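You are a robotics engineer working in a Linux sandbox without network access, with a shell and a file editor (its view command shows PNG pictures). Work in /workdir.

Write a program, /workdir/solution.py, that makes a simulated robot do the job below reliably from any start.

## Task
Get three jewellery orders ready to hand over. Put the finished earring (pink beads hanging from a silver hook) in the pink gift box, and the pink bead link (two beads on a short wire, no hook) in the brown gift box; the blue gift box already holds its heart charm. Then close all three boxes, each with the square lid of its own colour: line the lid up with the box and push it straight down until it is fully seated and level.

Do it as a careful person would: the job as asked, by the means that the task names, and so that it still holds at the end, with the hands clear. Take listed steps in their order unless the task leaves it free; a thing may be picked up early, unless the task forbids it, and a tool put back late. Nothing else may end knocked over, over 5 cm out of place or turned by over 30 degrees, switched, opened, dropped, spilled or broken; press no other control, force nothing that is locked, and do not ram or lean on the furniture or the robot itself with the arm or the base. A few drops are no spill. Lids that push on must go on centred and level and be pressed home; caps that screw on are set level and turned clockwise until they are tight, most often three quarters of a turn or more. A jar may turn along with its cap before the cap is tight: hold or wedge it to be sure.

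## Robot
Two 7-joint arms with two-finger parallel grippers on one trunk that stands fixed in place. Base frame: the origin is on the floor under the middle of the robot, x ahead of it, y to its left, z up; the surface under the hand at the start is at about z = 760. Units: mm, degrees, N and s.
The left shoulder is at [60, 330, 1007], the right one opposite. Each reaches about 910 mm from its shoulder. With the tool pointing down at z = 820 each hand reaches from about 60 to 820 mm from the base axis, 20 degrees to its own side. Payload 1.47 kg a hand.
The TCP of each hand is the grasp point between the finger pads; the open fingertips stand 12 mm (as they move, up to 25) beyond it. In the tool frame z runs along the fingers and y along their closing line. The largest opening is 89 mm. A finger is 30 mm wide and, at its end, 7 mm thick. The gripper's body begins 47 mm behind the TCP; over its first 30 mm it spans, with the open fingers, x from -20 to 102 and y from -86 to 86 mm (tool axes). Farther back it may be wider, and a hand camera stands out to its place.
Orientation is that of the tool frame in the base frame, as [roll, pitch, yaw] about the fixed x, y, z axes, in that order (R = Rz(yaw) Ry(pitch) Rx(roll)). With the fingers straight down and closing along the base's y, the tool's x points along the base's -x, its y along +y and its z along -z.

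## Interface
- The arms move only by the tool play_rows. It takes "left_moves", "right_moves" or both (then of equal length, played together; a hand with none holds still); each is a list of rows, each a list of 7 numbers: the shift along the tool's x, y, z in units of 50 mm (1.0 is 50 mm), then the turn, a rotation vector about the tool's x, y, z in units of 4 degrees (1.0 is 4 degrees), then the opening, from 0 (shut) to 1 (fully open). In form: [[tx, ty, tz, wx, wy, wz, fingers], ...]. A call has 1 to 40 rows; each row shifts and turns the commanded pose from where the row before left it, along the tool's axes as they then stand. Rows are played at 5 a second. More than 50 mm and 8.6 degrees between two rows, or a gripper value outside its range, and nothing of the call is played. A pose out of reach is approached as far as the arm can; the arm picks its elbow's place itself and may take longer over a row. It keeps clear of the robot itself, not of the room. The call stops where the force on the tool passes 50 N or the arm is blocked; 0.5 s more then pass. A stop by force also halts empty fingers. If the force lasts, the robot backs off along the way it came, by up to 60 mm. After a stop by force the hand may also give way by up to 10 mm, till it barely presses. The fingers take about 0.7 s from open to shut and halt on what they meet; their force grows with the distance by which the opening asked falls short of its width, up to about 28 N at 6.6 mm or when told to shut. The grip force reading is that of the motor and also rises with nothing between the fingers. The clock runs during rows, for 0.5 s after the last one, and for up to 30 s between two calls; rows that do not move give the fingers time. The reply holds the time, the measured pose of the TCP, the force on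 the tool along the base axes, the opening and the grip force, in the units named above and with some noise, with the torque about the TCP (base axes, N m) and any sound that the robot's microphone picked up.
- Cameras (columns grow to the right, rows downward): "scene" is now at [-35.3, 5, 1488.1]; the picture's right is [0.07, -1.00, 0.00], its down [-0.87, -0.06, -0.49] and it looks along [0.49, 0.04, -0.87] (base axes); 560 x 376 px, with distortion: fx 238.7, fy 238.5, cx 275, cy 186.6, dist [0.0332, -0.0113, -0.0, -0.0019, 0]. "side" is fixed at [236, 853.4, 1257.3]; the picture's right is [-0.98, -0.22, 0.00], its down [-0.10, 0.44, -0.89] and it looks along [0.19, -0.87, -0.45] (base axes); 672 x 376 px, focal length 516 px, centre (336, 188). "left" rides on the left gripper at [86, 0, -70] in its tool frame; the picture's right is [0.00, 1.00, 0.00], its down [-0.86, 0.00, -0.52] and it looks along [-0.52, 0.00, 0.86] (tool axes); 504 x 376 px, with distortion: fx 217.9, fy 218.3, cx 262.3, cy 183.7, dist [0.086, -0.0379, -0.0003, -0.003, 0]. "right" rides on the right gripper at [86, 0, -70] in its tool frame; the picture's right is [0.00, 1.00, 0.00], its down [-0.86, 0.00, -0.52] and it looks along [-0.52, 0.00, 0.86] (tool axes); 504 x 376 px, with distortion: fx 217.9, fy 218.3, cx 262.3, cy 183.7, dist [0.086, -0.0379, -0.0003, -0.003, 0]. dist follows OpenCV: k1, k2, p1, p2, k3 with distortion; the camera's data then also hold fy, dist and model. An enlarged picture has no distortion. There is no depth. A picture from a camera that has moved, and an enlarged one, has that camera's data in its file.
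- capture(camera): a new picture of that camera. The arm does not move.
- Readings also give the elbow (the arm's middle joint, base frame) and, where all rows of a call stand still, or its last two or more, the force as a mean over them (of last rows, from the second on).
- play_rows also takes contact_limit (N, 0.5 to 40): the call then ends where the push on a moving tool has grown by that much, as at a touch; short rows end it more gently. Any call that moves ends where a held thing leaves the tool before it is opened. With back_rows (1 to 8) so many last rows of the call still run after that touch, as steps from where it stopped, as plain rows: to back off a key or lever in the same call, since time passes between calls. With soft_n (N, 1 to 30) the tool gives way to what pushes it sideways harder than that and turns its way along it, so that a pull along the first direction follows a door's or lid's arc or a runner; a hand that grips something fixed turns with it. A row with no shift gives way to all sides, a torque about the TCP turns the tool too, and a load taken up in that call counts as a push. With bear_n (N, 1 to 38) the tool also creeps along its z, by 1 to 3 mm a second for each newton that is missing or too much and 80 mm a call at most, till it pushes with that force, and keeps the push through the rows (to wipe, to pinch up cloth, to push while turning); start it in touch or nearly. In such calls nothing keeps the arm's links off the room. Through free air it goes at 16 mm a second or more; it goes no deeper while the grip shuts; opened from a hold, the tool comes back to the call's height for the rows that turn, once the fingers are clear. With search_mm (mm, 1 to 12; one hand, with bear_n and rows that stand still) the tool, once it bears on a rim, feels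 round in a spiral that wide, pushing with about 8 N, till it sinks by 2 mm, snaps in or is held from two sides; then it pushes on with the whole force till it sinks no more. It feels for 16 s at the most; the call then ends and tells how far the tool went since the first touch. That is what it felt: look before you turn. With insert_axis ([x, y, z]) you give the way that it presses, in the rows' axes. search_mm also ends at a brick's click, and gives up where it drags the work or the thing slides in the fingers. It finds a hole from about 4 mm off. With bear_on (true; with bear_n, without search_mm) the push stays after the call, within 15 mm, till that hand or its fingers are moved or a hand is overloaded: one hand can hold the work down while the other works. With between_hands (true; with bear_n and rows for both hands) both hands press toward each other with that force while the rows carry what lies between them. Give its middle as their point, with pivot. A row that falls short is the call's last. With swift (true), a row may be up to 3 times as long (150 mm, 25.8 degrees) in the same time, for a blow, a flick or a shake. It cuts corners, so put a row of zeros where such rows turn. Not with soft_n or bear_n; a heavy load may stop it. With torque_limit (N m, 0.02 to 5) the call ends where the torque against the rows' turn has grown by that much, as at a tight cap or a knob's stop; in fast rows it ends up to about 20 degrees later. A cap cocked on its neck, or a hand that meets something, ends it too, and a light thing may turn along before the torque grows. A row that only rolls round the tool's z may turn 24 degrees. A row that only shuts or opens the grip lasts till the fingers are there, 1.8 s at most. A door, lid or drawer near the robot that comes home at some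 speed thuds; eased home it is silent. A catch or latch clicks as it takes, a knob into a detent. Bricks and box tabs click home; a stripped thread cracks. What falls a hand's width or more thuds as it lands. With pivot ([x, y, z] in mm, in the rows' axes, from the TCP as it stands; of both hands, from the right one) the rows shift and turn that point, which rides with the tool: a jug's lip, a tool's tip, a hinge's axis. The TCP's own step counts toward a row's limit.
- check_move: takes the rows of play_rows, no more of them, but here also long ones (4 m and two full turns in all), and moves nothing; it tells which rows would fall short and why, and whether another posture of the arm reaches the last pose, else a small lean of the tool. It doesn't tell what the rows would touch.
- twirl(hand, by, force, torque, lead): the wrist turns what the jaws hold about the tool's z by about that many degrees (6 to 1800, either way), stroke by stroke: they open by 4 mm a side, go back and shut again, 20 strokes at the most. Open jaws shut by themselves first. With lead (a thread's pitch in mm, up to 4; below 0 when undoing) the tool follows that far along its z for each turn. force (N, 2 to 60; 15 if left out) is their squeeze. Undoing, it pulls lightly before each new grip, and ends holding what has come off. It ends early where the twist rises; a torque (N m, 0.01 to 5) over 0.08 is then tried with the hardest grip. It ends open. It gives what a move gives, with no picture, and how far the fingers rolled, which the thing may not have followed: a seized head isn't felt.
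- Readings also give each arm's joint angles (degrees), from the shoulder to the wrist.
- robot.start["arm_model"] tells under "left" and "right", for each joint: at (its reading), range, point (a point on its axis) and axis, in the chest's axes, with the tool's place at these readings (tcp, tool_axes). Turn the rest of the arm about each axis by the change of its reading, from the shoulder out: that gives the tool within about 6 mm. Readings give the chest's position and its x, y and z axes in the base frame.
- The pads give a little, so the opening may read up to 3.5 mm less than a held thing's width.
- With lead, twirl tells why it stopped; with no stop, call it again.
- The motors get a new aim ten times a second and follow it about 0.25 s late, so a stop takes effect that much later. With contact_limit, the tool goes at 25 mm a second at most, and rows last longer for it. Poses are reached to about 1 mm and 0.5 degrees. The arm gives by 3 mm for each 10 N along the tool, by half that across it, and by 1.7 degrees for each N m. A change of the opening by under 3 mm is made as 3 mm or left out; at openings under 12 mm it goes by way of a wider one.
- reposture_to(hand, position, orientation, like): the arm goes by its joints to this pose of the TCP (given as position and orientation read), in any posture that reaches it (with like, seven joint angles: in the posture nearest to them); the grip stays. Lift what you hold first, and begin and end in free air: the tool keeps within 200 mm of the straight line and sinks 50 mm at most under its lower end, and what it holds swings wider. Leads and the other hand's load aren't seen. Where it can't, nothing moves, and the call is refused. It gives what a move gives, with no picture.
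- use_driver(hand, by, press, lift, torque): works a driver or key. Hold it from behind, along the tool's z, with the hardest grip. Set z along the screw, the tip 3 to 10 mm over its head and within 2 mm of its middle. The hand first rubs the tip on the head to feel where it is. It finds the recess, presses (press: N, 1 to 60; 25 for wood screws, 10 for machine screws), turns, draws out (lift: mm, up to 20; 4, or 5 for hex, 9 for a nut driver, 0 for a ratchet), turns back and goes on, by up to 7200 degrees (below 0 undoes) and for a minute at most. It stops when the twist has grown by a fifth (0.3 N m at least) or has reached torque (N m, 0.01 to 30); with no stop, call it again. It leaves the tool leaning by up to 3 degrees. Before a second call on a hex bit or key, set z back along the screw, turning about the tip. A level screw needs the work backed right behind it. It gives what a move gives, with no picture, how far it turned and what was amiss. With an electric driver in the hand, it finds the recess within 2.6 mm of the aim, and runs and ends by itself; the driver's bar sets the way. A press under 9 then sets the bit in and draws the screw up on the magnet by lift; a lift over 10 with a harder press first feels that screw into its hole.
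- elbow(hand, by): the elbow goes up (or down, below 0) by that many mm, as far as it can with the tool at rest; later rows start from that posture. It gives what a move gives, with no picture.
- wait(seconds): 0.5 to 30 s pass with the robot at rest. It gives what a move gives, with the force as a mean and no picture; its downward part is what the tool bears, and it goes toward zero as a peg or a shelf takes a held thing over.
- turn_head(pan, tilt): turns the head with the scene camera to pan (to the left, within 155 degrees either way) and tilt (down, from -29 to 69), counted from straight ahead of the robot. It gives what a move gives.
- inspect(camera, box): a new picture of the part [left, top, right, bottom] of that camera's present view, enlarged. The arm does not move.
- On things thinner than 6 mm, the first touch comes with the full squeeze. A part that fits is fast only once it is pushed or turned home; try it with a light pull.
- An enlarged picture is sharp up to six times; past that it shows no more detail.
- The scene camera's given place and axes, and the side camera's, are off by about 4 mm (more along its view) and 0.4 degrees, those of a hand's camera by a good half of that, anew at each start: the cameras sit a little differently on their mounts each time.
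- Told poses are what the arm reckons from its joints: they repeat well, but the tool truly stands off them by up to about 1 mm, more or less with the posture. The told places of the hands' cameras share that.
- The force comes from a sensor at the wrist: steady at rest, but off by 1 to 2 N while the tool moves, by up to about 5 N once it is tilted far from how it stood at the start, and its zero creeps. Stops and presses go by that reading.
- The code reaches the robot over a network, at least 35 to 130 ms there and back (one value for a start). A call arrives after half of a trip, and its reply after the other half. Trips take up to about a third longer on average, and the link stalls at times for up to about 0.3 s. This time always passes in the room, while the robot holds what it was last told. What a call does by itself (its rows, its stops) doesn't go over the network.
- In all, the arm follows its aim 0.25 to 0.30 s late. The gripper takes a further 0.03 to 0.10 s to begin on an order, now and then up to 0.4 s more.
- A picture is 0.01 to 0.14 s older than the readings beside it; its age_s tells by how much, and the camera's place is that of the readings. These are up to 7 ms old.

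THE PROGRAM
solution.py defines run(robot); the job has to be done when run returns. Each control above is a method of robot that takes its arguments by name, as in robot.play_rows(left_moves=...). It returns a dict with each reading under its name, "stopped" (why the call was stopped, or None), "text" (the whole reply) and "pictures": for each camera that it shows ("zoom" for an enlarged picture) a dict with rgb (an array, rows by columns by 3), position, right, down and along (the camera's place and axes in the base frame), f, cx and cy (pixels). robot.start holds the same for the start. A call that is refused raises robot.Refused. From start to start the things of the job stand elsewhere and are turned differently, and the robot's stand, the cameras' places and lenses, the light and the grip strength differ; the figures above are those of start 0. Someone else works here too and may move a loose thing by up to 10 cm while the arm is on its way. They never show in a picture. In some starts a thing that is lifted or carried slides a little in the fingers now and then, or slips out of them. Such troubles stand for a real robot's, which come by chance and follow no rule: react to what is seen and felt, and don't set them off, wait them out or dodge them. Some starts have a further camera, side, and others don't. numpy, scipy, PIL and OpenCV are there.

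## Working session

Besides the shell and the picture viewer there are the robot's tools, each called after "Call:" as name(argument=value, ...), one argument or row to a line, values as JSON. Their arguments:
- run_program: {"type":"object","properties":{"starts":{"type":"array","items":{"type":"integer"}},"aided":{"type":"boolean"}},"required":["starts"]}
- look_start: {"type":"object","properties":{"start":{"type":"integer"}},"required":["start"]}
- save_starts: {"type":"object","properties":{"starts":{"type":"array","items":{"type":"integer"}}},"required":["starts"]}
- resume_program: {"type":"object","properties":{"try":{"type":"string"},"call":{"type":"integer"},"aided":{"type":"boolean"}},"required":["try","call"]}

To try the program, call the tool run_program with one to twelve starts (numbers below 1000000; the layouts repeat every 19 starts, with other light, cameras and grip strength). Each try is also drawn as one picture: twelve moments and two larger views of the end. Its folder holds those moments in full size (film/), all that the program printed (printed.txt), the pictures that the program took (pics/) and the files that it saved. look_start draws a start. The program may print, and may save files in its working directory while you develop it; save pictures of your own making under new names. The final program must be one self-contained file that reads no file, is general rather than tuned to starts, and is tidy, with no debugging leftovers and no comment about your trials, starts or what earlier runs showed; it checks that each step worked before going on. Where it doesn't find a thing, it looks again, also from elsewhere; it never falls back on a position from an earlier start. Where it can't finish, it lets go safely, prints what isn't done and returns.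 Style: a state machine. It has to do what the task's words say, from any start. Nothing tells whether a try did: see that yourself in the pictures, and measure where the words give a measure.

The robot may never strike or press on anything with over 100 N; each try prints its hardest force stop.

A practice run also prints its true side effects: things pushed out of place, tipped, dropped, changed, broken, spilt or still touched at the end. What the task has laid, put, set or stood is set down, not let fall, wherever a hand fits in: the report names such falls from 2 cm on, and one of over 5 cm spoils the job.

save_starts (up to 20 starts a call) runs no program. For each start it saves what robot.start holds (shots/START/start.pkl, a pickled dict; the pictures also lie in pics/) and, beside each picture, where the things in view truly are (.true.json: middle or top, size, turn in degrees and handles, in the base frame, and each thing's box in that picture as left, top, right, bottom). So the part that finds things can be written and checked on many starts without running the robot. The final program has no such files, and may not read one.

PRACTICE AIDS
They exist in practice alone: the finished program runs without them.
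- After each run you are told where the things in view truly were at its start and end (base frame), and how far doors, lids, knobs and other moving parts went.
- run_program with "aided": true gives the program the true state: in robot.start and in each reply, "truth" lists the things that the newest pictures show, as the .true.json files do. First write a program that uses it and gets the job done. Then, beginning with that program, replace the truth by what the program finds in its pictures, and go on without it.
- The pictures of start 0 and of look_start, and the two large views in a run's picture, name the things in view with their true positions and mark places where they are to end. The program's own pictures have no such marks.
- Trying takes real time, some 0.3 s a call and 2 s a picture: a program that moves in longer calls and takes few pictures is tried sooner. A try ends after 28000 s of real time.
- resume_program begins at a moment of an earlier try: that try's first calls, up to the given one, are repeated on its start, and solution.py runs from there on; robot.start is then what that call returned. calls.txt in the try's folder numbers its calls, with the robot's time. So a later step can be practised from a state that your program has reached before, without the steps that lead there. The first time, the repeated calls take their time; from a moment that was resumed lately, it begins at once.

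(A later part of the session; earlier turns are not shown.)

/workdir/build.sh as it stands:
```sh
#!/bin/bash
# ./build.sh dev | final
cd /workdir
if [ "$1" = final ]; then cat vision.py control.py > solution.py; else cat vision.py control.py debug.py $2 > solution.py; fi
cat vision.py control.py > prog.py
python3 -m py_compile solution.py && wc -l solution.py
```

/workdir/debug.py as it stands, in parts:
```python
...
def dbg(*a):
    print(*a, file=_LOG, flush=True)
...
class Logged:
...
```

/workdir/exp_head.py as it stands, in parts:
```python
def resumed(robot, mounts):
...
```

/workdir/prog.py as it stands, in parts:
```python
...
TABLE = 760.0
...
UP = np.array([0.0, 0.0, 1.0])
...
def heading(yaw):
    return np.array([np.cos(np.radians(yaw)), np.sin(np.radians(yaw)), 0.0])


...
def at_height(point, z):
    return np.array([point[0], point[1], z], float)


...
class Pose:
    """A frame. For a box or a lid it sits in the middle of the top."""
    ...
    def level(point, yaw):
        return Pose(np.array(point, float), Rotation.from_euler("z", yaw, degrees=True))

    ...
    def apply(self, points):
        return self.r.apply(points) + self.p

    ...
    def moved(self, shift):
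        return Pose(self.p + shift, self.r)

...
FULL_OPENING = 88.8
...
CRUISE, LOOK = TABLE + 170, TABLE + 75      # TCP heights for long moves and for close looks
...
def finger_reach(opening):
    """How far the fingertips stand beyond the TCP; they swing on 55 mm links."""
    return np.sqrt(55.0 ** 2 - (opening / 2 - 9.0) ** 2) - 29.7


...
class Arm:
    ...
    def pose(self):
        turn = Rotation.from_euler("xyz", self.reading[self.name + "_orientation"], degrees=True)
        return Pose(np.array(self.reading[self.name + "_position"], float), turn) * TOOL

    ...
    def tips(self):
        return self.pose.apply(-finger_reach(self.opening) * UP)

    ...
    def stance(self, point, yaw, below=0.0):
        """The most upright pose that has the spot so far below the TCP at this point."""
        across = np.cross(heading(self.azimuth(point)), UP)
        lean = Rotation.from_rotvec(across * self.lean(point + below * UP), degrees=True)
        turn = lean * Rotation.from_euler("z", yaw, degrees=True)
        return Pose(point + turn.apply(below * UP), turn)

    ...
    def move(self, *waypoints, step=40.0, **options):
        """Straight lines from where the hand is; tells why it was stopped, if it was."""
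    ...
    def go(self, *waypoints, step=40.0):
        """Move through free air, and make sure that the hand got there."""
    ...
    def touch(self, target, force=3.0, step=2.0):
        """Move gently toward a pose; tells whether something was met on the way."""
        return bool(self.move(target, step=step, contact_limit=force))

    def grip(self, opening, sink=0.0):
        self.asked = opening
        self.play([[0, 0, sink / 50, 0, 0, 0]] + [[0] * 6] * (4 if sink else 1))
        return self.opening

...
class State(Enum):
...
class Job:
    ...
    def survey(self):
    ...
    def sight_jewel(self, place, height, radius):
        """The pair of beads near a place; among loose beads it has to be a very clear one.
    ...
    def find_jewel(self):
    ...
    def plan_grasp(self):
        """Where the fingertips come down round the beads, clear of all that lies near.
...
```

Call:
run_program(
  starts=[100,101,102,103,104,105,106,107,108,109,110,111],
)

```text
start 100: the program ran to its end; ended at 234 s after 172 calls; force stops 0; side effects: none; picture: runs/028_start100/film.png
truly, at the start (base frame, mm): bead link middle [527.0, 206.0, 763.0], turned 67.0 degrees; gift box middle [342.0, 95.0, 773.0], turned -124.0 degrees; gift box middle [458.0, -1.0, 773.0], turned 100.0 degrees; gift box lid middle [485.0, -352.0, 766.0], turned 143.0 degrees; gift box lid middle [337.0, -167.0, 766.0], turned 28.0 degrees; gift box lid middle [377.0, 266.0, 766.0], turned -5.0 degrees; gift box middle [480.0, 110.0, 773.0], turned -90.0 degrees; heart charm middle [489.0, 110.0, 762.0], turned -90.0 degrees; round-nose pliers handle middle [582.0, -55.0, 766.0], turned to -0.0 degrees (shut 0.0, open 15.0); round-nose pliers middle [607.0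, -52.0, 766.0], turned -90.0 degrees; sorting dish middle [630.0, 380.0, 772.0], turned -90.0 degrees; sorting dish middle [650.0, -200.0, 772.0], turned -90.0 degrees; flat-nose pliers handle middle [784.0, 25.0, 764.0], turned to -0.0 degrees (shut 0.0, open 24.0)
truly, at the end (base frame, mm): bead link middle [343.0, 94.0, 765.0], turned -34.0 degrees; gift box middle [342.0, 95.0, 773.0], turned -124.0 degrees; gift box middle [455.0, -3.0, 773.0], turned 100.0 degrees; gift box lid middle [455.0, -3.0, 781.0], turned -80.0 degrees; gift box lid middle [342.0, 96.0, 781.0], turned 145.0 degrees; gift box lid middle [480.0, 110.0, 781.0], turned -90.0 degrees; gift box middle [480.0, 111.0, 773.0], turned -90.0 degrees; kitchen scale tare button middle [574.0, 615.0, 779.0], slid to -0.0 (shut 0.0, open 2.0); sponge middle [630.0, -480.0, 776.0]
truly, parts that move: round-nose pliers handle turns from 0 (shut) to 15 (open) degrees: -0 at the start, -0 to -0 on the way, -0 at the end; flat-nose pliers handle turns from 0 (shut) to 24 (open) degrees: -0 at the start, -0 to -0 on the way, -0 at the end; kitchen scale tare button slides from 0 (shut) to 2 (open) mm: -0 at the start, -0 to -0 on the way, -0 at the end; cleaner time key slides from 0 (shut) to 2 (open) mm: -0 at the start, -0 to -0 on the way, -0 at the end; cleaner lid turns from 0 (shut) to 100 (open) degrees: -0 at the start, -0 to -0 on the way, -0 at the end; bead drop turns from -125 (shut) to 125 (open) degrees: -60.6 at the start, -61.4 to -10 on the way, -27.7 at the end
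Both pieces are packed and all three boxes are closed.

start 101: the program ran to its end; ended at 227 s after 158 calls; force stops 0; side effects: none; picture: runs/028_start101/film.png
truly, at the start (base frame, mm): gift box middle [374.0, 157.0, 773.0], turned 135.0 degrees; gift box middle [676.0, 6.0, 773.0], turned -82.0 degrees; gift box lid middle [512.0, -77.0, 766.0], turned -122.0 degrees; gift box lid middle [341.0, -187.0, 766.0], turned 71.0 degrees; gift box lid middle [510.0, 314.0, 766.0], turned -26.0 degrees; gift box middle [480.0, 110.0, 773.0], turned -90.0 degrees; heart charm middle [489.0, 110.0, 762.0], turned -90.0 degrees; round-nose pliers handle middle [582.0, -55.0, 766.0], turned to -0.0 degrees (shut 0.0, open 15.0); round-nose pliers middle [607.0, -52.0, 766.0], turned -90.0 degrees; sorting dish middle [650.0, -200.0, 772.0], turned -90.0 degrees; bead drop middle [468.0, -404.0, 763.0], turned to -60.6 degrees (shut -125.0, open 125.0); sorting dish middle [630.0, 380.0, 772.0], turned -90.0 degrees; steel bangle middle [700.0, -285.0, 762.0], turned -90.0 degrees; brass bangle middle [670.0, -370.0, 762.0], turned -90.0 degrees
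truly, at the end (base frame, mm): gift box middle [374.0, 156.0, 773.0], turned 135.0 degrees; gift box middle [674.0, 5.0, 773.0], turned -82.0 degrees; gift box lid middle [675.0, 5.0, 781.0], turned -172.0 degrees; gift box lid middle [374.0, 157.0, 781.0], turned 45.0 degrees; gift box lid middle [480.0, 109.0, 781.0], turned 0.0 degrees; gift box middle [480.0, 110.0, 773.0], turned -90.0 degrees; kitchen scale tare button middle [574.0, 615.0, 779.0], slid to -0.0 (shut 0.0, open 2.0); sponge middle [630.0, -480.0, 776.0]
truly, parts that move: round-nose pliers handle turns from 0 (shut) to 15 (open) degrees: -0 at the start, -0 to -0 on the way, -0 at the end; bead drop turns from -125 (shut) to 125 (open) degrees: -60.6 at the start, -66.8 to -13.1 on the way, -31.9 at the end; kitchen scale tare button slides from 0 (shut) to 2 (open) mm: -0 at the start, -0 to -0 on the way, -0 at the end; cleaner time key slides from 0 (shut) to 2 (open) mm: -0 at the start, -0 to -0 on the way, -0 at the end; flat-nose pliers handle turns from 0 (shut) to 24 (open) degrees: -0 at the start, -0 to -0 on the way, -0 at the end; hook eye turns from 0 (shut) to 70 (open) degrees: -0 at the start, -0 to -0 on the way, -0 at the end
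Both pieces are packed and all three boxes are closed.

start 102: the program ran to its end; ended at 223 s after 165 calls; force stops 0; side effects: none; picture: runs/028_start102/film.png
truly, at the start (base frame, mm): gift box middle [433.0, -281.0, 773.0], turned 170.0 degrees; gift box middle [578.0, -257.0, 773.0], turned -131.0 degrees; gift box lid middle [504.0, -387.0, 766.0], turned 136.0 degrees; gift box lid middle [540.0, -138.0, 766.0], turned -66.0 degrees; gift box lid middle [560.0, 251.0, 766.0], turned 34.0 degrees; gift box middle [530.0, 110.0, 773.0], turned -90.0 degrees; heart charm middle [539.0, 110.0, 762.0], turned -90.0 degrees; round-nose pliers handle middle [632.0, -55.0, 766.0], turned to -0.0 degrees (shut 0.0, open 15.0); round-nose pliers middle [657.0, -51.0, 766.0], turned -90.0 degrees; sorting dish middle [700.0, -200.0, 772.0], turned -90.0 degrees; flat-nose pliers handle middle [834.0, 25.0, 764.0], turned to -0.0 degrees (shut 0.0, open 24.0)
truly, at the end (base frame, mm): gift box middle [434.0, -279.0, 773.0], turned 171.0 degrees; gift box middle [578.0, -257.0, 773.0], turned -130.0 degrees; gift box lid middle [578.0, -256.0, 781.0], turned -130.0 degrees; gift box lid middle [433.0, -279.0, 781.0], turned -99.0 degrees; gift box lid middle [531.0, 109.0, 781.0], turned 0.0 degrees; gift box middle [531.0, 109.0, 773.0], turned -90.0 degrees
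truly, parts that move: round-nose pliers handle turns from 0 (shut) to 15 (open) degrees: -0 at the start, -0 to -0 on the way, -0 at the end; flat-nose pliers handle turns from 0 (shut) to 24 (open) degrees: -0 at the start, -0 to -0 on the way, -0 at the end; kitchen scale tare button slides from 0 (shut) to 2 (open) mm: -0 at the start, -0 to -0 on the way, -0 at the end; bead drop turns from -125 (shut) to 125 (open) degrees: -43.9 at the start, -65.7 to -43.9 on the way, -63.8 at the end; cleaner time key slides from 0 (shut) to 2 (open) mm: -0 at the start, -0 to -0 on the way, -0 at the end; cleaner start key slides from 0 (shut) to 2 (open) mm: -0 at the start, -0 to -0 on the way, -0 at the end; cleaner lid turns from 0 (shut) to 100 (open) degrees: -0 at the start, -0 to -0 on the way, -0 at the end
pink: the lid slid in the fingers
Both pieces are packed and all three boxes are closed.

start 103: the program ran to its end; ended at 223 s after 161 calls; force stops 0; side effects: none; picture: runs/028_start103/film.png
truly, at the start (base frame, mm): gift box middle [514.0, -100.0, 773.0], turned -87.0 degrees; gift box middle [611.0, -122.0, 773.0], turned -20.0 degrees; gift box lid middle [575.0, -401.0, 766.0], turned 58.0 degrees; gift box lid middle [542.0, -269.0, 766.0], turned -177.0 degrees; gift box lid middle [505.0, 181.0, 766.0], turned 118.0 degrees; gift box middle [580.0, 60.0, 773.0], turned -90.0 degrees; heart charm middle [589.0, 60.0, 762.0], turned -90.0 degrees; round-nose pliers handle middle [682.0, -105.0, 766.0], turned to -0.0 degrees (shut 0.0, open 15.0); round-nose pliers middle [707.0, -102.0, 766.0], turned -90.0 degrees
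truly, at the end (base frame, mm): gift box middle [514.0, -99.0, 773.0], turned -87.0 degrees; gift box middle [614.0, -122.0, 773.0], turned -20.0 degrees; gift box lid middle [614.0, -121.0, 781.0], turned 70.0 degrees; gift box lid middle [514.0, -99.0, 781.0], turned -87.0 degrees; gift box lid middle [581.0, 61.0, 781.0], turned 90.0 degrees; gift box middle [580.0, 61.0, 773.0], turned -90.0 degrees
truly, parts that move: round-nose pliers handle turns from 0 (shut) to 15 (open) degrees: -0 at the start, -0 to -0 on the way, -0 at the end; bead drop turns from -125 (shut) to 125 (open) degrees: -60.6 at the start, -69 to -14.2 on the way, -17.9 at the end; cleaner time key slides from 0 (shut) to 2 (open) mm: -0 at the start, -0 to -0 on the way, -0 at the end; cleaner start key slides from 0 (shut) to 2 (open) mm: -0 at the start, -0 to -0 on the way, -0 at the end; top drawer unit drawer slides from 0 (shut) to 455 (open) mm: 0 at the start, 0 to 0 on the way, 0 at the end; cleaner lid turns from 0 (shut) to 100 (open) degrees: -0 at the start, -0 to -0 on the way, -0 at the end; flat-nose pliers handle turns from 0 (shut) to 24 (open) degrees: -0 at the start, -0 to -0 on the way, -0 at the end; pin end turns from 0 (shut) to 85 (open) degrees: -0 at the start, -0 to -0 on the way, -0 at the end
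Both pieces are packed and all three boxes are closed.

start 104: the program ran to its end; ended at 240 s after 165 calls; force stops 0; side effects: none; picture: runs/028_start104/film.png
truly, at the start (base frame, mm): gift box middle [483.0, -109.0, 773.0], turned 165.0 degrees; gift box middle [475.0, 80.0, 773.0], turned -61.0 degrees; gift box lid middle [634.0, -26.0, 766.0], turned -11.0 degrees; gift box lid middle [472.0, -212.0, 766.0], turned -105.0 degrees; gift box lid middle [613.0, 420.0, 766.0], turned 3.0 degrees; gift box middle [580.0, 110.0, 773.0], turned -90.0 degrees; heart charm middle [589.0, 110.0, 762.0], turned -90.0 degrees; round-nose pliers handle middle [682.0, -55.0, 766.0], turned to -0.0 degrees (shut 0.0, open 15.0)
truly, at the end (base frame, mm): gift box middle [483.0, -110.0, 773.0], turned 165.0 degrees; gift box middle [475.0, 79.0, 773.0], turned -61.0 degrees; gift box lid middle [474.0, 79.0, 781.0], turned 29.0 degrees; gift box lid middle [483.0, -110.0, 781.0], turned -15.0 degrees; gift box lid middle [581.0, 109.0, 781.0], turned -90.0 degrees; gift box middle [581.0, 110.0, 773.0], turned -90.0 degrees
truly, parts that move: round-nose pliers handle turns from 0 (shut) to 15 (open) degrees: -0 at the start, -0 to -0 on the way, -0 at the end; cleaner time key slides from 0 (shut) to 2 (open) mm: -0 at the start, -0 to -0 on the way, -0 at the end; cleaner start key slides from 0 (shut) to 2 (open) mm: -0 at the start, -0 to -0 on the way, -0 at the end; top drawer unit drawer slides from 0 (shut) to 455 (open) mm: 0 at the start, 0 to 0 on the way, 0 at the end; bead drop turns from -125 (shut) to 125 (open) degrees: -60.6 at the start, -60.6 to -14.1 on the way, -41.5 at the end; flat-nose pliers handle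 turns from 0 (shut) to 24 (open) degrees: -0 at the start, -0 to -0 on the way, -0 at the end; kitchen scale tare button slides from 0 (shut) to 2 (open) mm: -0 at the start, -0 to -0 on the way, -0 at the end
Both pieces are packed and all three boxes are closed.

start 105: the program ran to its end; ended at 204 s after 162 calls; force stops 0; side effects: none; picture: runs/028_start105/film.png
truly, at the start (base frame, mm): gift box middle [484.0, -112.0, 773.0], turned -79.0 degrees; gift box middle [376.0, 160.0, 773.0], turned -160.0 degrees; gift box lid middle [521.0, -258.0, 766.0], turned 85.0 degrees; gift box lid middle [446.0, 44.0, 766.0], turned -120.0 degrees; gift box lid middle [362.0, 341.0, 766.0], turned 118.0 degrees; gift box middle [480.0, 160.0, 773.0], turned -90.0 degrees; heart charm middle [489.0, 160.0, 762.0], turned -90.0 degrees; round-nose pliers handle middle [582.0, -5.0, 766.0], turned to -0.0 degrees (shut 0.0, open 15.0); sorting dish middle [650.0, -150.0, 772.0], turned -90.0 degrees
truly, at the end (base frame, mm): gift box middle [484.0, -112.0, 773.0], turned -78.0 degrees; gift box middle [376.0, 161.0, 773.0], turned -160.0 degrees; gift box lid middle [376.0, 161.0, 781.0], turned 110.0 degrees; gift box lid middle [485.0, -112.0, 781.0], turned -168.0 degrees; gift box lid middle [480.0, 160.0, 781.0], turned 90.0 degrees; gift box middle [480.0, 159.0, 773.0], turned -90.0 degrees; kitchen scale tare button middle [574.0, 665.0, 779.0], slid to -0.0 (shut 0.0, open 2.0); sponge middle [630.0, -430.0, 776.0]; sorting dish middle [630.0, 430.0, 772.0], turned -90.0 degrees; water jug middle [680.0, -575.0, 832.0], turned -70.0 degrees
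truly, parts that move: round-nose pliers handle turns from 0 (shut) to 15 (open) degrees: -0 at the start, -0 to -0 on the way, -0 at the end; kitchen scale tare button slides from 0 (shut) to 2 (open) mm: -0 at the start, -0 to -0 on the way, -0 at the end; bead drop turns from -125 (shut) to 125 (open) degrees: -60.6 at the start, -68.3 to -60.6 on the way, -63.1 at the end; cleaner time key slides from 0 (shut) to 2 (open) mm: -0 at the start, -0 to -0 on the way, -0 at the end; cleaner start key slides from 0 (shut) to 2 (open) mm: -0 at the start, -0 to -0 on the way, -0 at the end; flat-nose pliers handle turns from 0 (shut) to 24 (open) degrees: -0 at the start, -0 to -0 on the way, -0 at the end; hook eye turns from 0 (shut) to 70 (open) degrees: -0 at the start, -0 to -0 on the way, -0 at the end; hook eye turns from 0 (shut) to 70 (open) degrees: -0 at the start, -0 to -0 on the way, -0 at the end
Both pieces are packed and all three boxes are closed.

start 106: the program ran to its end; ended at 238 s after 163 calls; force stops 0; side effects: none; picture: runs/028_start106/film.png
truly, at the start (base frame, mm): bead link middle [729.0, 125.0, 763.0], turned 123.0 degrees; gift box middle [356.0, -111.0, 773.0], turned 22.0 degrees; gift box middle [473.0, -60.0, 773.0], turned -84.0 degrees; gift box lid middle [480.0, -372.0, 766.0], turned -113.0 degrees; gift box lid middle [347.0, -237.0, 766.0], turned 131.0 degrees; gift box lid middle [575.0, 484.0, 766.0], turned -17.0 degrees; gift box middle [480.0, 110.0, 773.0], turned -90.0 degrees; kitchen scale tare button middle [574.0, 615.0, 779.0], slid to -0.0 (shut 0.0, open 2.0); kitchen scale middle [660.0, 670.0, 769.0], turned -90.0 degrees; sorting dish middle [650.0, -200.0, 772.0],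 turned -90.0 degrees; brass bangle middle [670.0, -370.0, 762.0], turned -90.0 degrees; round-nose pliers handle middle [582.0, -55.0, 766.0], turned to -0.0 degrees (shut 0.0, open 15.0); steel bangle middle [700.0, -285.0, 762.0], turned -90.0 degrees; sponge middle [630.0, -480.0, 776.0]; round-nose pliers middle [607.0, -52.0, 766.0], turned -90.0 degrees; sorting dish middle [710.0, 470.0, 772.0], turned -90.0 degrees
truly, at the end (base frame, mm): bead link middle [358.0, -110.0, 765.0], turned 111.0 degrees; gift box middle [358.0, -111.0, 773.0], turned 22.0 degrees; gift box middle [473.0, -59.0, 773.0], turned -84.0 degrees; gift box lid middle [473.0, -59.0, 781.0], turned 6.0 degrees; gift box lid middle [357.0, -111.0, 781.0], turned 112.0 degrees; gift box lid middle [480.0, 110.0, 781.0], turned -90.0 degrees; gift box middle [480.0, 110.0, 773.0], turned -90.0 degrees; kitchen scale tare button middle [574.0, 615.0, 779.0], slid to -0.0 (shut 0.0, open 2.0); sponge middle [630.0, -480.0, 776.0]
truly, parts that move: kitchen scale tare button slides from 0 (shut) to 2 (open) mm: -0 at the start, -0 to -0 on the way, -0 at the end; round-nose pliers handle turns from 0 (shut) to 15 (open) degrees: -0 at the start, -0 to -0 on the way, -0 at the end; bead drop turns from -125 (shut) to 125 (open) degrees: -60.6 at the start, -60.6 to -14.6 on the way, -38.4 at the end; flat-nose pliers handle turns from 0 (shut) to 24 (open) degrees: -0 at the start, -0 to -0 on the way, -0 at the end; hook eye turns from 0 (shut) to 70 (open) degrees: -0 at the start, -0 to -0 on the way, -0 at the end; hook eye turns from 0 (shut) to 70 (open) degrees: -0 at the start, -0 to -0 on the way, -0 at the end; hook eye turns from 0 (shut) to 70 (open) degrees: -0 at the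 start, -0 to -0 on the way, -0 at the end; cleaner time key slides from 0 (shut) to 2 (open) mm: -0 at the start, -0 to -0 on the way, -0 at the end
Both pieces are packed and all three boxes are closed.

start 107: the program ran to its end; ended at 221 s after 159 calls; force stops 1, the hardest at 50 N; side effects: none; picture: runs/028_start107/film.png
truly, at the start (base frame, mm): gift box middle [452.0, 15.0, 773.0], turned 161.0 degrees; bead earring middle [545.0, -126.0, 761.0], turned 44.0 degrees; gift box middle [623.0, 34.0, 773.0], turned 118.0 degrees; gift box lid middle [684.0, -315.0, 766.0], turned -121.0 degrees; gift box lid middle [487.0, -287.0, 766.0], turned -166.0 degrees; gift box lid middle [542.0, 495.0, 766.0], turned -19.0 degrees; gift box middle [580.0, 160.0, 773.0], turned -90.0 degrees; heart charm middle [589.0, 160.0, 762.0], turned -90.0 degrees; bead drop middle [558.0, -136.0, 763.0], turned to -60.6 degrees (shut -125.0, open 125.0); round-nose pliers handle middle [682.0, -5.0, 766.0], turned to -0.0 degrees (shut 0.0, open 15.0); round-nose pliers middle [707.0, -2.0, 766.0], turned -90.0 degrees; sorting dish middle [730.0, 430.0, 772.0], turned -90.0 degrees; sorting dish middle [750.0, -150.0, 772.0], turned -90.0 degrees
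truly, at the end (base frame, mm): gift box middle [451.0, 16.0, 773.0], turned 160.0 degrees; bead earring middle [612.0, 39.0, 763.0], turned 35.0 degrees; gift box middle [622.0, 35.0, 773.0], turned 119.0 degrees; gift box lid middle [622.0, 35.0, 781.0], turned -151.0 degrees; gift box lid middle [451.0, 15.0, 781.0], turned -110.0 degrees; gift box lid middle [580.0, 159.0, 781.0], turned 0.0 degrees; gift box middle [581.0, 159.0, 773.0], turned -90.0 degrees
truly, parts that move: bead drop turns from -125 (shut) to 125 (open) degrees: -60.6 at the start, -60.6 to 3.3 on the way, -34.8 at the end; round-nose pliers handle turns from 0 (shut) to 15 (open) degrees: -0 at the start, -0 to -0 on the way, -0 at the end; flat-nose pliers handle turns from 0 (shut) to 24 (open) degrees: -0 at the start, -0 to -0 on the way, -0 at the end; hook eye turns from 0 (shut) to 70 (open) degrees: -0 at the start, -0 to -0 on the way, -0 at the end; cleaner time key slides from 0 (shut) to 2 (open) mm: -0 at the start, -0 to -0 on the way, -0 at the end; top drawer unit drawer slides from 0 (shut) to 455 (open) mm: 0 at the start, 0 to 0 on the way, 0 at the end; kitchen scale tare button slides from 0 (shut) to 2 (open) mm: -0 at the start, -0 to -0 on the way, -0 at the end
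Both pieces are packed and all three boxes are closed.

start 108: the program ran to its end; ended at 249 s after 190 calls; force stops 0; side effects: none; picture: runs/028_start108/film.png
truly, at the start (base frame, mm): gift box middle [389.0, 26.0, 773.0], turned -91.0 degrees; gift box middle [493.0, -4.0, 773.0], turned 80.0 degrees; gift box lid middle [535.0, -248.0, 766.0], turned -6.0 degrees; gift box lid middle [384.0, -107.0, 766.0], turned 162.0 degrees; gift box lid middle [373.0, 312.0, 766.0], turned -153.0 degrees; gift box middle [480.0, 110.0, 773.0], turned -90.0 degrees; heart charm middle [489.0, 110.0, 762.0], turned -90.0 degrees; round-nose pliers handle middle [582.0, -55.0, 766.0], turned to -0.0 degrees (shut 0.0, open 15.0); sorting dish middle [650.0, -200.0, 772.0], turned -90.0 degrees; round-nose pliers middle [607.0, -52.0, 766.0], turned -90.0 degrees; steel bangle middle [700.0, -285.0, 762.0], turned -90.0 degrees; brass bangle middle [670.0, -370.0, 762.0], turned -90.0 degrees; sponge middle [630.0, -480.0, 776.0]
truly, at the end (base frame, mm): gift box middle [390.0, 27.0, 773.0], turned -91.0 degrees; gift box middle [492.0, -4.0, 773.0], turned 80.0 degrees; gift box lid middle [491.0, -3.0, 781.0], turned 80.0 degrees; gift box lid middle [390.0, 27.0, 781.0], turned 179.0 degrees; gift box lid middle [480.0, 109.0, 781.0], turned -180.0 degrees; gift box middle [480.0, 109.0, 773.0], turned -90.0 degrees; kitchen scale tare button middle [574.0, 615.0, 779.0], slid to -0.0 (shut 0.0, open 2.0); sponge middle [630.0, -480.0, 776.0]
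truly, parts that move: round-nose pliers handle turns from 0 (shut) to 15 (open) degrees: -0 at the start, -0 to -0 on the way, -0 at the end; kitchen scale tare button slides from 0 (shut) to 2 (open) mm: -0 at the start, -0 to -0 on the way, -0 at the end; cleaner time key slides from 0 (shut) to 2 (open) mm: -0 at the start, -0 to -0 on the way, -0 at the end; cleaner start key slides from 0 (shut) to 2 (open) mm: -0 at the start, -0 to -0 on the way, -0 at the end; bead drop turns from -125 (shut) to 125 (open) degrees: -60.6 at the start, -60.6 to -18.3 on the way, -57 at the end; flat-nose pliers handle turns from 0 (shut) to 24 (open) degrees: -0 at the start, -0 to -0 on the way, -0 at the end
pink: the lid caught on the rim
pink: the lid caught on the rim
blue: the lid caught on the rim
Both pieces are packed and all three boxes are closed.

start 109: the program ran to its end; ended at 275 s after 198 calls; force stops 0; side effects: none; picture: runs/028_start109/film.png
truly, at the start (base frame, mm): gift box middle [418.0, -70.0, 773.0], turned 109.0 degrees; gift box middle [376.0, 97.0, 773.0], turned 22.0 degrees; gift box lid middle [552.0, -292.0, 766.0], turned 107.0 degrees; gift box lid middle [530.0, -147.0, 766.0], turned -163.0 degrees; gift box lid middle [434.0, 456.0, 766.0], turned -85.0 degrees; gift box middle [480.0, 110.0, 773.0], turned -90.0 degrees; heart charm middle [489.0, 110.0, 762.0], turned -90.0 degrees; bead drop middle [369.0, -336.0, 763.0], turned to -60.6 degrees (shut -125.0, open 125.0); round-nose pliers handle middle [582.0, -55.0, 766.0], turned to -0.0 degrees (shut 0.0, open 15.0); sorting dish middle [650.0, -200.0, 772.0], turned -90.0 degrees; round-nose pliers middle [607.0, -52.0, 766.0], turned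 -90.0 degrees; sorting dish middle [630.0, 380.0, 772.0], turned -90.0 degrees; steel bangle middle [700.0, -285.0, 762.0], turned -90.0 degrees; brass bangle middle [670.0, -370.0, 762.0], turned -90.0 degrees
truly, at the end (base frame, mm): gift box middle [418.0, -69.0, 773.0], turned 109.0 degrees; bead earring middle [431.0, 66.0, 761.0], turned 119.0 degrees; gift box middle [368.0, 97.0, 773.0], turned 16.0 degrees; gift box lid middle [552.0, -292.0, 766.0], turned 107.0 degrees; gift box lid middle [419.0, -70.0, 781.0], turned -161.0 degrees; gift box lid middle [477.0, 107.0, 781.0], turned 176.0 degrees; gift box middle [477.0, 107.0, 773.0], turned -94.0 degrees; kitchen scale tare button middle [574.0, 615.0, 779.0], slid to -0.0 (shut 0.0, open 2.0); sponge middle [630.0, -480.0, 776.0]
truly, parts that move: bead drop turns from -125 (shut) to 125 (open) degrees: -60.6 at the start, -67.1 to 87.4 on the way, 26 at the end; round-nose pliers handle turns from 0 (shut) to 15 (open) degrees: -0 at the start, -0 to -0 on the way, -0 at the end; kitchen scale tare button slides from 0 (shut) to 2 (open) mm: -0 at the start, -0 to -0 on the way, -0 at the end; flat-nose pliers handle turns from 0 (shut) to 24 (open) degrees: -0 at the start, -0 to -0 on the way, -0 at the end; pin end turns from 0 (shut) to 85 (open) degrees: -0 at the start, -0 to -0 on the way, -0 at the end; pin end turns from 0 (shut) to 85 (open) degrees: -0 at the start, -0 to -0 on the way, -0 at the end; pin end turns from 0 (shut) to 85 (open) degrees: -0 at the start, -0 to -0 on the way, -0 at the end; pin end turns from 0 (shut) to 85 (open) degrees: -0 at the start, -0 to -0 on the way, -0 at the end
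earring: the right arm was stopped: stopped in row 23 (right hand): the held thing left the tool; the commanded pose is now the measured one
earring: the fingers did not get down to the beads
earring: the fingers did not close on the beads
earring: the fingers did not get down to the beads
blue: the lid caught on the rim
Not done: the earring is not in its box.
Not done: the pink box is not closed.

start 110: the program ran to its end; ended at 234 s after 160 calls; force stops 1, the hardest at 50 N; side effects: none; picture: runs/028_start110/film.png
truly, at the start (base frame, mm): bead link middle [744.0, 346.0, 763.0], turned -97.0 degrees; gift box middle [409.0, 47.0, 773.0], turned 35.0 degrees; gift box middle [583.0, -32.0, 773.0], turned 160.0 degrees; gift box lid middle [585.0, -344.0, 766.0], turned -160.0 degrees; gift box lid middle [413.0, -100.0, 766.0], turned -172.0 degrees; gift box lid middle [475.0, 233.0, 766.0], turned -133.0 degrees; gift box middle [530.0, 110.0, 773.0], turned -90.0 degrees; round-nose pliers handle middle [632.0, -55.0, 766.0], turned to -0.0 degrees (shut 0.0, open 15.0); round-nose pliers middle [657.0, -52.0, 766.0], turned -90.0 degrees; sorting dish middle [700.0, -200.0, 772.0], turned -90.0 degrees; kitchen scale tare button middle [624.0, 615.0, 779.0], slid to -0.0 (shut 0.0, open 2.0); heart charm middle [539.0, 110.0, 762.0], turned -90.0 degrees; steel bangle middle [750.0, -285.0, 762.0], turned -90.0 degrees; brass bangle middle [720.0, -370.0, 762.0], turned -90.0 degrees
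truly, at the end (base frame, mm): bead link middle [411.0, 46.0, 765.0], turned 126.0 degrees; gift box middle [409.0, 47.0, 773.0], turned 36.0 degrees; gift box middle [583.0, -32.0, 773.0], turned 160.0 degrees; gift box lid middle [583.0, -32.0, 781.0], turned -110.0 degrees; gift box lid middle [409.0, 48.0, 781.0], turned 126.0 degrees; gift box lid middle [530.0, 109.0, 781.0], turned 180.0 degrees; gift box middle [530.0, 109.0, 773.0], turned -90.0 degrees; kitchen scale tare button middle [624.0, 615.0, 779.0], slid to -0.0 (shut 0.0, open 2.0)
truly, parts that move: round-nose pliers handle turns from 0 (shut) to 15 (open) degrees: -0 at the start, -0 to -0 on the way, -0 at the end; kitchen scale tare button slides from 0 (shut) to 2 (open) mm: -0 at the start, -0 to -0 on the way, -0 at the end; bead drop turns from -125 (shut) to 125 (open) degrees: -60.6 at the start, -66.3 to 20.6 on the way, -4.6 at the end; flat-nose pliers handle turns from 0 (shut) to 24 (open) degrees: -0 at the start, -0 to -0 on the way, -0 at the end
Both pieces are packed and all three boxes are closed.

start 111: the program ran to its end; ended at 211 s after 159 calls; force stops 0; side effects: none; picture: runs/028_start111/film.png
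truly, at the start (base frame, mm): gift box middle [269.0, 164.0, 773.0], turned 174.0 degrees; gift box middle [253.0, 57.0, 773.0], turned 113.0 degrees; gift box lid middle [329.0, -269.0, 766.0], turned -12.0 degrees; gift box lid middle [343.0, -167.0, 766.0], turned 175.0 degrees; gift box lid middle [422.0, 306.0, 766.0], turned -180.0 degrees; gift box middle [380.0, 160.0, 773.0], turned -90.0 degrees; heart charm middle [389.0, 160.0, 762.0], turned -90.0 degrees; sorting dish middle [550.0, -150.0, 772.0], turned -90.0 degrees; round-nose pliers handle middle [482.0, -5.0, 766.0], turned to -0.0 degrees (shut 0.0, open 15.0); round-nose pliers middle [507.0, -2.0, 766.0], turned -90.0 degrees; steel bangle middle [600.0, -235.0, 762.0], turned -90.0 degrees; sorting dish middle [530.0, 430.0, 772.0], turned -90.0 degrees; brass bangle middle [570.0, -320.0, 762.0], turned -90.0 degrees; heart charm middle [700.0, -72.0, 770.0], turned 20.0 degrees; heart charm middle [703.0, -22.0, 770.0], turned 25.0 degrees; phone middle [722.0, -54.0, 764.0], turned -105.0 degrees
truly, at the end (base frame, mm): gift box middle [269.0, 164.0, 773.0], turned 174.0 degrees; gift box middle [254.0, 58.0, 773.0], turned 114.0 degrees; gift box lid middle [254.0, 58.0, 781.0], turned 114.0 degrees; gift box lid middle [269.0, 165.0, 781.0], turned -96.0 degrees; gift box lid middle [381.0, 159.0, 781.0], turned 90.0 degrees; gift box middle [381.0, 159.0, 773.0], turned -90.0 degrees; water jug middle [580.0, -575.0, 832.0], turned -70.0 degrees; kitchen scale tare button middle [474.0, 665.0, 779.0], slid to -0.0 (shut 0.0, open 2.0); sponge middle [530.0, -430.0, 776.0]; sorting dish middle [530.0, 430.0, 772.0], turned -90.0 degrees; sorting dish middle [610.0, 520.0,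 772.0], turned -90.0 degrees; brass bangle middle [570.0, -320.0, 762.0], turned -90.0 degrees; kitchen scale middle [560.0, 720.0, 769.0], turned -90.0 degrees
truly, parts that move: round-nose pliers handle turns from 0 (shut) to 15 (open) degrees: -0 at the start, -0 to -0 on the way, -0 at the end; kitchen scale tare button slides from 0 (shut) to 2 (open) mm: -0 at the start, -0 to -0 on the way, -0 at the end; bead drop turns from -125 (shut) to 125 (open) degrees: -60.6 at the start, -60.6 to -13.5 on the way, -30.3 at the end; phone side button slides from 0 (shut) to 1 (open) mm: -0 at the start, -0 to -0 on the way, -0 at the end; flat-nose pliers handle turns from 0 (shut) to 24 (open) degrees: -0 at the start, -0 to -0 on the way, -0 at the end; hook eye turns from 0 (shut) to 70 (open) degrees: -0 at the start, -0 to -0 on the way, -0 at the end; hook eye turns from 0 (shut) to 70 (open) degrees: -0 at the start, -0 to -0 on the way, -0 at the end
Both pieces are packed and all three boxes are closed.
```

```bash
cd /workdir; f(){ sed 's/ j=[^ ]*//; s/ T=\[[^]]*\]//; s/stopped in row/ROW/; s/contact_limit/cl/; s/ play//' | cut -c1-165; }; for s in 107 110; do grep -n -B7 -A3 "limit at 50 N" runs/028_start$s/log.txt | f; echo; done; sed -n 18,66p runs/028_start109/log.txt | f
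```

```text
27-    pic 4 ['look', 'look_around', 'sight_jewel']
28-    jewels [([558.0, -136.5], 102, 0.82, 285)]
29-    grasp [-4.  0.  0.] turn 0 opening 18.0
30-     34.0 r n=2  pos=[557.9, -136.4, 824.7] rpy=[0.1, 0.0, -77.5] F=[0.0, 0.1, -0.2] op=18.4/0.1 
31-     34.8 r n=1  pos=[558.9, -140.7, 825.6] rpy=[0.1, -0.1, -78.0] F=[0.2, 0.4, -0.1] op=18.4/0.1 
32-     36.8 r n=7 {'cl': 3.0} pos=[559.0, -140.3, 793.9] rpy=[-0.3, 0.1, -78.0] F=[0.1, 0.2, -0.1] op=18.4/0.0 
33-     39.5 r n=13 {'cl': 2.5} pos=[559.2, -140.7, 785.3] rpy=[-0.1, 0.0, -78.0] F=[-0.2, 0.6, 0.2] op=18.4/0.0 ROW 11 (right hand): the force on the tool changed b
34:     40.5 r n=2  pos=[559.9, -141.1, 785.9] rpy=[0.0, 0.1, -78.0] F=[-0.4, -0.4, 1.4] op=5.7/26.2 ROW 2 (right hand): the force on the tool passed its limit at 50
35-     41.9 r n=4  pos=[559.4, -140.3, 806.0] rpy=[-0.1, 0.0, -78.0] F=[0.2, 0.2, -0.3] op=5.7/26.4 
36-   jewel (558.00 -136.50 763.00 | 0.00 0.00 102.06) 0.82 285
37-== put_jewel ['earring']

16-    pic 2 ['look', 'look_around', 'sight_jewel']
17-    jewels [([660.5, -123.0], 179, 0.63, 310)]
18-    grasp [11.3  4.1  0. ] turn 20 opening 18.0
19-     29.1 r n=2  pos=[662.8, -122.5, 823.5] rpy=[0.1, 0.3, 179.7] F=[-0.1, -0.1, -0.1] op=17.7/0.0 
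20-     35.1 r n=27  pos=[649.7, -127.0, 826.1] rpy=[0.0, 0.3, 18.7] F=[0.0, 0.0, 0.0] op=17.7/0.0 
21-     37.1 r n=7 {'cl': 3.0} pos=[649.2, -127.4, 793.6] rpy=[-0.1, -0.3, 18.6] F=[0.0, 0.0, 0.1] op=17.7/0.0 
22-     40.1 r n=13 {'cl': 2.5} pos=[649.3, -127.3, 786.1] rpy=[0.1, 0.2, 19.1] F=[0.0, -0.1, 0.1] op=17.7/0.0 ROW 12 (right hand): the force on the tool changed by 
23:     41.2 r n=2  pos=[649.8, -125.4, 790.6] rpy=[0.0, 0.4, 19.1] F=[0.8, -0.1, 4.5] op=6.1/26.9 ROW 2 (right hand): the force on the tool passed its limit at 50 N
24-     42.6 r n=4  pos=[649.2, -126.5, 807.0] rpy=[0.1, 0.2, 19.1] F=[0.0, -0.2, 0.0] op=6.1/27.3 
25-     43.4 r n=1  pos=[650.0, -124.5, 811.5] rpy=[-0.4, 0.4, 19.1] F=[-0.2, 0.1, 0.0] op=6.1/27.0 
26-   jewel (660.50 -123.00 763.00 | 0.00 0.00 178.75) 0.63 310

    pic 3 ['look', 'look_around', 'sight_jewel']
    jewels [([368.5, -336.5], -129, 0.7, 271)]
    grasp [-6.  0.  0.] turn 0 opening 18.0
     22.8 r n=2  pos=[367.0, -339.7, 825.4] rpy=[-0.2, -0.1, -128.5] F=[-0.1, -0.2, -0.1] op=17.6/0.1 
     23.7 r n=1  pos=[373.1, -331.9, 825.3] rpy=[0.0, -0.3, -129.0] F=[-0.1, 0.4, 0.1] op=17.6/0.0 
     25.8 r n=7 {'cl': 3.0} pos=[371.3, -332.4, 793.4] rpy=[-0.1, -0.2, -128.8] F=[-0.5, -0.3, 0.2] op=17.6/0.1 
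     28.6 r n=13 {'cl': 2.5} pos=[372.5, -331.9, 785.2] rpy=[0.2, 0.1, -128.7] F=[-0.5, -0.2, 0.6] op=17.6/0.0 ROW 11 (right hand): the force on the tool changed by 
     30.0 r n=2  pos=[372.5, -331.9, 785.2] rpy=[0.2, 0.1, -128.7] F=[-0.3, -0.3, 0.1] op=6.5/27.6 
     31.4 r n=4  pos=[372.3, -332.0, 805.0] rpy=[0.2, 0.1, -128.7] F=[-0.4, -0.6, -0.3] op=6.5/27.9 
   jewel (368.50 -336.50 763.00 | 0.00 0.00 -128.70) 0.7 271
== put_jewel ['earring']
     36.6 r n=23  pos=[404.7, 109.9, 841.4] rpy=[0.3, -0.2, 22.7] F=[-0.2, 0.1, 0.4] op=0.0/22.6 ROW 23 (right hand): the held thing left the tool; the commanded pos
!! setback the right arm was stopped: ROW 23 (right hand): the held thing left the tool; the commanded pose is now the measured one
   box (369.20 94.17 786.00 | 0.00 0.00 22.23) in_hand (6.05 -0.17 -22.21 | 0.20 0.10 -0.00)
== recover ['earring']
     41.6 r n=21  pos=[367.9, -336.3, 831.2] rpy=[0.1, -0.2, -128.6] F=[-0.1, 0.3, 0.0] op=0.0/23.0 
     44.0 r n=9 {'cl': 3.0} pos=[368.3, -336.0, 796.6] rpy=[0.1, -0.2, -128.5] F=[-0.6, 0.3, -0.2] op=0.0/22.2 
     45.8 r n=6 {'cl': 3.0} pos=[368.5, -336.2, 786.1] rpy=[0.1, -0.2, -128.5] F=[-0.4, 0.4, 0.1] op=0.0/23.3 
     47.0 r n=2  pos=[368.4, -336.2, 786.0] rpy=[0.1, -0.2, -128.5] F=[-0.3, 0.2, -0.1] op=7.9/0.2 
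== find_dropped ['earring']
     48.0 r n=2  pos=[368.4, -336.1, 860.2] rpy=[-0.2, 0.1, -129.0] F=[-0.3, 0.1, -0.4] op=7.9/0.2 
     52.2 r n=18  pos=[402.6, 109.5, 859.3] rpy=[0.3, -0.4, 0.2] F=[-0.3, -0.3, 0.1] op=88.6/0.0 
    pic 4 ['calibrate', '_calibrate', 'look']
    mount right 0.88 [-90.43  -0.13  72.61]
    pic 5 ['look', 'look_around', 'sight_jewel']
    jewels [([439.2, 84.2], -71, 0.62, 0)]
     53.9 r n=2  pos=[469.5, 110.7, 860.5] rpy=[-0.2, 0.0, 0.2] F=[-0.4, 0.2, 0.0] op=88.6/0.1 
    pic 6 ['look', 'look_around', 'sight_jewel']
    jewels [([437.7, 84.7], 112, 0.57, 508)]
   jewel (437.67 84.75 763.00 | 0.00 0.00 111.78) 0.57 508
== pick_jewel ['earring']
     57.1 r n=10  pos=[437.6, 84.1, 825.6] rpy=[-0.4, -0.1, -68.5] F=[-0.3, 0.0, -0.2] op=88.6/0.0 
    pic 7 ['look', 'look_around', 'sight_jewel']
    jewels [([437.2, 84.2], -66, 0.55, 1206)]
    grasp [13.9 -2.   0. ] turn -10 opening 13.0
     59.1 r n=2  pos=[437.7, 84.3, 825.6] rpy=[-0.3, -0.1, -68.4] F=[-0.3, -0.3, 0.1] op=13.3/0.0 
     59.9 r n=1  pos=[440.8, 71.3, 825.6] rpy=[0.0, -0.2, -75.6] F=[0.0, -0.3, -0.3] op=13.3/0.1 
     61.5 r n=7 {'cl': 3.0} pos=[441.6, 71.3, 810.8] rpy=[-0.1, -0.1, -75.6] F=[-0.7, -0.2, 1.0] op=13.0/0.2 ROW 5 (right hand): the force on the tool changed by as 
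!! setback the fingers did not get down to the beads
   jewel (437.17 84.25 763.00 | 0.00 0.00 -65.60) 0.55 1206
== recover ['earring']
     62.7 r n=2  pos=[441.7, 71.3, 810.9] rpy=[-0.1, -0.1, -75.6] F=[-0.2, 0.2, 0.7] op=20.9/0.0 
== survey ['earring']
     64.1 r n=3  pos=[441.7, 71.3, 930.6] rpy=[0.0, 0.4, -75.6] F=[0.0, 0.2, 0.0] op=20.9/0.1 
     66.1 r n=7  pos=[385.0, -157.6, 998.3] rpy=[-0.1, -0.4, -75.4] F=[-0.9, 0.4, -0.3] op=88.9/0.1 
     68.4 repo r n=0  pos=[299.9, -500.6, 1060.0] rpy=[0.0, 0.0, -45.3] F=[-0.4, -0.3, -0.4] op=88.9/0.0 
   boxes {'blue': '(473.26 106.50 786.00 | 0.00 0.00 -0.17)', 'brown': '(410.24 -72.38 786.00 | 0.00 0.00 18.34)', 'pink': '(369.28 94.18 786.00 | 0.00 0.00 22.28)'}
   leads [([566.0, 218.0], 0.7, 0), ([430.0, 82.0], 0.62, 859), ([729.0, 291.0], 0.46, 0), ([843.0, 311.0], 0.42, 796), ([711.0, 275.0], 0.39, 0), ([736.0, 258.0], 0
== choose ['earring']
```

```bash
cd /workdir && for s in 107 110; do grep -n "39.5 s\|40.1 s\|40.5 s\|41.2 s" runs/028_start$s/calls.txt; done; cat exp_head.py; cat > exp8.py <<'E'

def run(robot):
    job = Job(Logged(robot)); arm = job.arms[1]
    arm.asked = 18.0
    out = []
    def rec(tag):
        r = arm.reading
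        out.append("%s z%.1f op%.1f g%.0f %s" % (tag, arm.pose.p[2], arm.opening, r["right_grasp_force"], "STOP" if r["stopped"] else ""))
    MODE
    arm.move(arm.pose.moved(20 * UP), step=6); rec("lift")
    print("; ".join(out))
E
sed 's/    MODE/    arm.grip(0.0); rec("shut")/' exp8.py > e.py; ./build.sh dev e.py
```

```text
24:24 39.5 s play_rows
25:25 40.5 s play_rows
18:18 40.1 s play_rows
19:19 41.2 s play_rows
88:88 140.1 s play_rows


def resumed(robot, mounts):
    r = Logged(robot)
    st = dict(robot.start); st["pictures"] = {h: robot.capture(camera=h)["pictures"][h] for h in ("left", "right")}
    r.start = st
    job = Job(r)
    for arm in job.arms:
        if arm.name in mounts:
            arm.mount = Pose(np.array(mounts[arm.name]), arm.mount.r); arm.calibrated = True
        arm.asked = arm.opening
    return job
def run(robot):
    try:
        experiment(robot)
    finally:
        pickle.dump(_PICS, open("pics.pkl", "wb"))
1453 solution.py
```

```bash
cd /workdir && cat > exp8.py <<'E'

def experiment(robot):
    job = resumed(robot, {}); arm = job.arms[1]
    arm.asked = 18.0
    out = []
    def rec(tag):
        r = arm.reading
        out.append("%s z%.1f op%.1f g%.0f %s" % (tag, arm.pose.p[2], arm.opening, r["right_grasp_force"], r["stopped"] or ""))
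    MODE
    arm.move(arm.pose.moved(20 * UP), step=6); rec("lift")
    print("; ".join(out))
E
(cat exp_head.py; sed 's/    MODE/    arm.grip(0.0); rec("shut"); print(arm.reading["text"][:400])/' exp8.py) > e.py; ./build.sh dev e.py
```

```text
1470 solution.py
```

Call:
resume_program(
  try="028_start110",
  call=18,
)

```text
start 110: the program ran to its end; ended at 48 s after 4 calls; force stops 0; side effects: earring is still touched; picture: runs/029_start110/film.png
truly, at the start (base frame, mm): bead link middle [744.0, 346.0, 763.0], turned -97.0 degrees; gift box middle [409.0, 47.0, 773.0], turned 35.0 degrees; gift box middle [583.0, -32.0, 773.0], turned 160.0 degrees; gift box lid middle [585.0, -344.0, 766.0], turned -160.0 degrees; gift box lid middle [413.0, -100.0, 766.0], turned -172.0 degrees; gift box lid middle [475.0, 233.0, 766.0], turned -133.0 degrees; gift box middle [530.0, 110.0, 773.0], turned -90.0 degrees; round-nose pliers handle middle [632.0, -55.0, 766.0], turned to -0.0 degrees (shut 0.0, open 15.0); round-nose pliers middle [657.0, -52.0, 766.0], turned -90.0 degrees; sorting dish middle [700.0, -200.0, 772.0], turned -90.0 degrees; kitchen scale tare button middle [624.0, 615.0, 779.0], slid to -0.0 (shut 0.0, open 2.0); heart charm middle [539.0, 110.0, 762.0], turned -90.0 degrees; steel bangle middle [750.0, -285.0, 762.0], turned -90.0 degrees; brass bangle middle [720.0, -370.0, 762.0], turned -90.0 degrees
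truly, at the end (base frame, mm): bead link middle [744.0, 346.0, 763.0], turned -97.0 degrees; gift box middle [409.0, 47.0, 773.0], turned 35.0 degrees; bead earring middle [647.0, -124.0, 782.0], turned 131.0 degrees; gift box middle [583.0, -32.0, 773.0], turned 160.0 degrees; gift box lid middle [585.0, -344.0, 766.0], turned -160.0 degrees; gift box lid middle [413.0, -100.0, 766.0], turned -172.0 degrees; gift box lid middle [475.0, 233.0, 766.0], turned -133.0 degrees; gift box middle [530.0, 110.0, 773.0], turned -90.0 degrees; round-nose pliers middle [657.0, -52.0, 766.0], turned -90.0 degrees; round-nose pliers handle middle [632.0, -55.0, 766.0], turned to -0.0 degrees (shut 0.0, open 15.0); sorting dish middle [700.0, -200.0, 772.0], turned -90.0 degrees; steel bangle middle [750.0, -285.0, 762.0], turned -90.0 degrees; ear hook middle [721.0, 69.0, 761.0], turned 9.0 degrees; heart charm middle [853.0, -72.0, 770.0], turned 25.0 degrees; ear hook middle [720.0, 69.0, 761.0], turned -166.0 degrees; phone middle [872.0, -104.0, 764.0], turned -105.0 degrees
truly, parts that move: round-nose pliers handle turns from 0 (shut) to 15 (open) degrees: -0 at the start, -0 to -0 on the way, -0 at the end; kitchen scale tare button slides from 0 (shut) to 2 (open) mm: -0 at the start, -0 to -0 on the way, -0 at the end; bead drop turns from -125 (shut) to 125 (open) degrees: -123.3 at the start, -125.2 to -123.3 on the way, -123.7 at the end
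clock: 46.1
left_position: [300.2, 500.0, 1059.9]
left_orientation: [179.9, 0.0, -134.8]
left_force: [0.1, -0.2, -0.2]
left_mean force: [0.19, -0.13, -0.13]
left_torque: [0.03, 0.02, 0.0]
left_opening: 88.7
left_grasp_force: 0.1
left_joint angles: [-133.2, 67.4, 137.0, 129.3, -41.0, 106.3, -121.4]
left_elbow: [-88.8, 541.1, 1155.1]
right_position: [649.5, -127.4, 790.3]
right_orientation: [-179.8,
shut z790.3 op3.1 g11 ; lift z806.2 op2.7 g10
```

```bash
cd /workdir && cat > exp9.py <<'E'

import random
def run(robot):
    job = Job(Logged(robot)); rng = random.Random(1)
    job.survey()
    while job.find_jewel() is not State.PICK_JEWEL: pass
    arm = job.arm; home = job.jewel.pose; place = home
    for k in range(60):
        try:
            arm.asked = FULL_OPENING
            job.jewel = job.sight_jewel(place, LOOK - 10, 30)
            if job.jewel is None: break
            place = job.jewel.pose
            centre, yaw, opening, leeway = job.plan_grasp()
            centre = centre + rng.uniform(-3, 3) * heading(yaw + 90)
            down = arm.stance(at_height(centre, TABLE), yaw, finger_reach(opening))
            arm.grip(opening); arm.go(down.moved(12 * UP))
            arm.touch(down.moved(5 * UP), step=5) or arm.touch(down.moved(-4 * UP), 2.5, 1.0)
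            z0 = arm.tips[2]; mode = "ABCD"[k % 4]
            if z0 < TABLE + 2.5:
                if mode in "BD": arm.move(arm.pose.moved(1.0 * UP))
                z1 = arm.tips[2]
                arm.grip(0.0 if mode in "AB" else 2.0)
                r = arm.reading; s1 = bool(r["stopped"]); w = arm.opening; g = r[arm.name + "_grasp_force"]; z2 = arm.tips[2]
                s2 = arm.move(arm.pose.moved(25 * UP), step=6)
                dbg("RES", mode, "%.1f %.1f %.1f" % (z0, z1, z2), int(s1), w, g, int(bool(s2)), arm.opening)
                back = arm.stance(at_height(home.p, TABLE), yaw, finger_reach(0))
                arm.move(back.moved(25 * UP)); arm.touch(back.moved(5 * UP), step=5) or arm.touch(back, step=1.5)
                if arm.tips[2] > TABLE + 6:
                    arm.move(arm.pose.moved(-14 * (job.jewel.pose.r.apply([1., 0, 0]))), step=1.5, bear_n=3); arm.touch(arm.pose.moved((TABLE - arm.tips[2]) * UP), step=1.5)
                place = Pose.level(arm.tips, place.yaw)
                arm.grip(15.0)
            arm.go(arm.pose.moved(30 * UP))
        except Setback as e:
            dbg("!!", e); arm.grip(15.0); arm.move(arm.pose.moved(30 * UP))
E
./build.sh dev exp9.py
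```

```text
1477 solution.py
```

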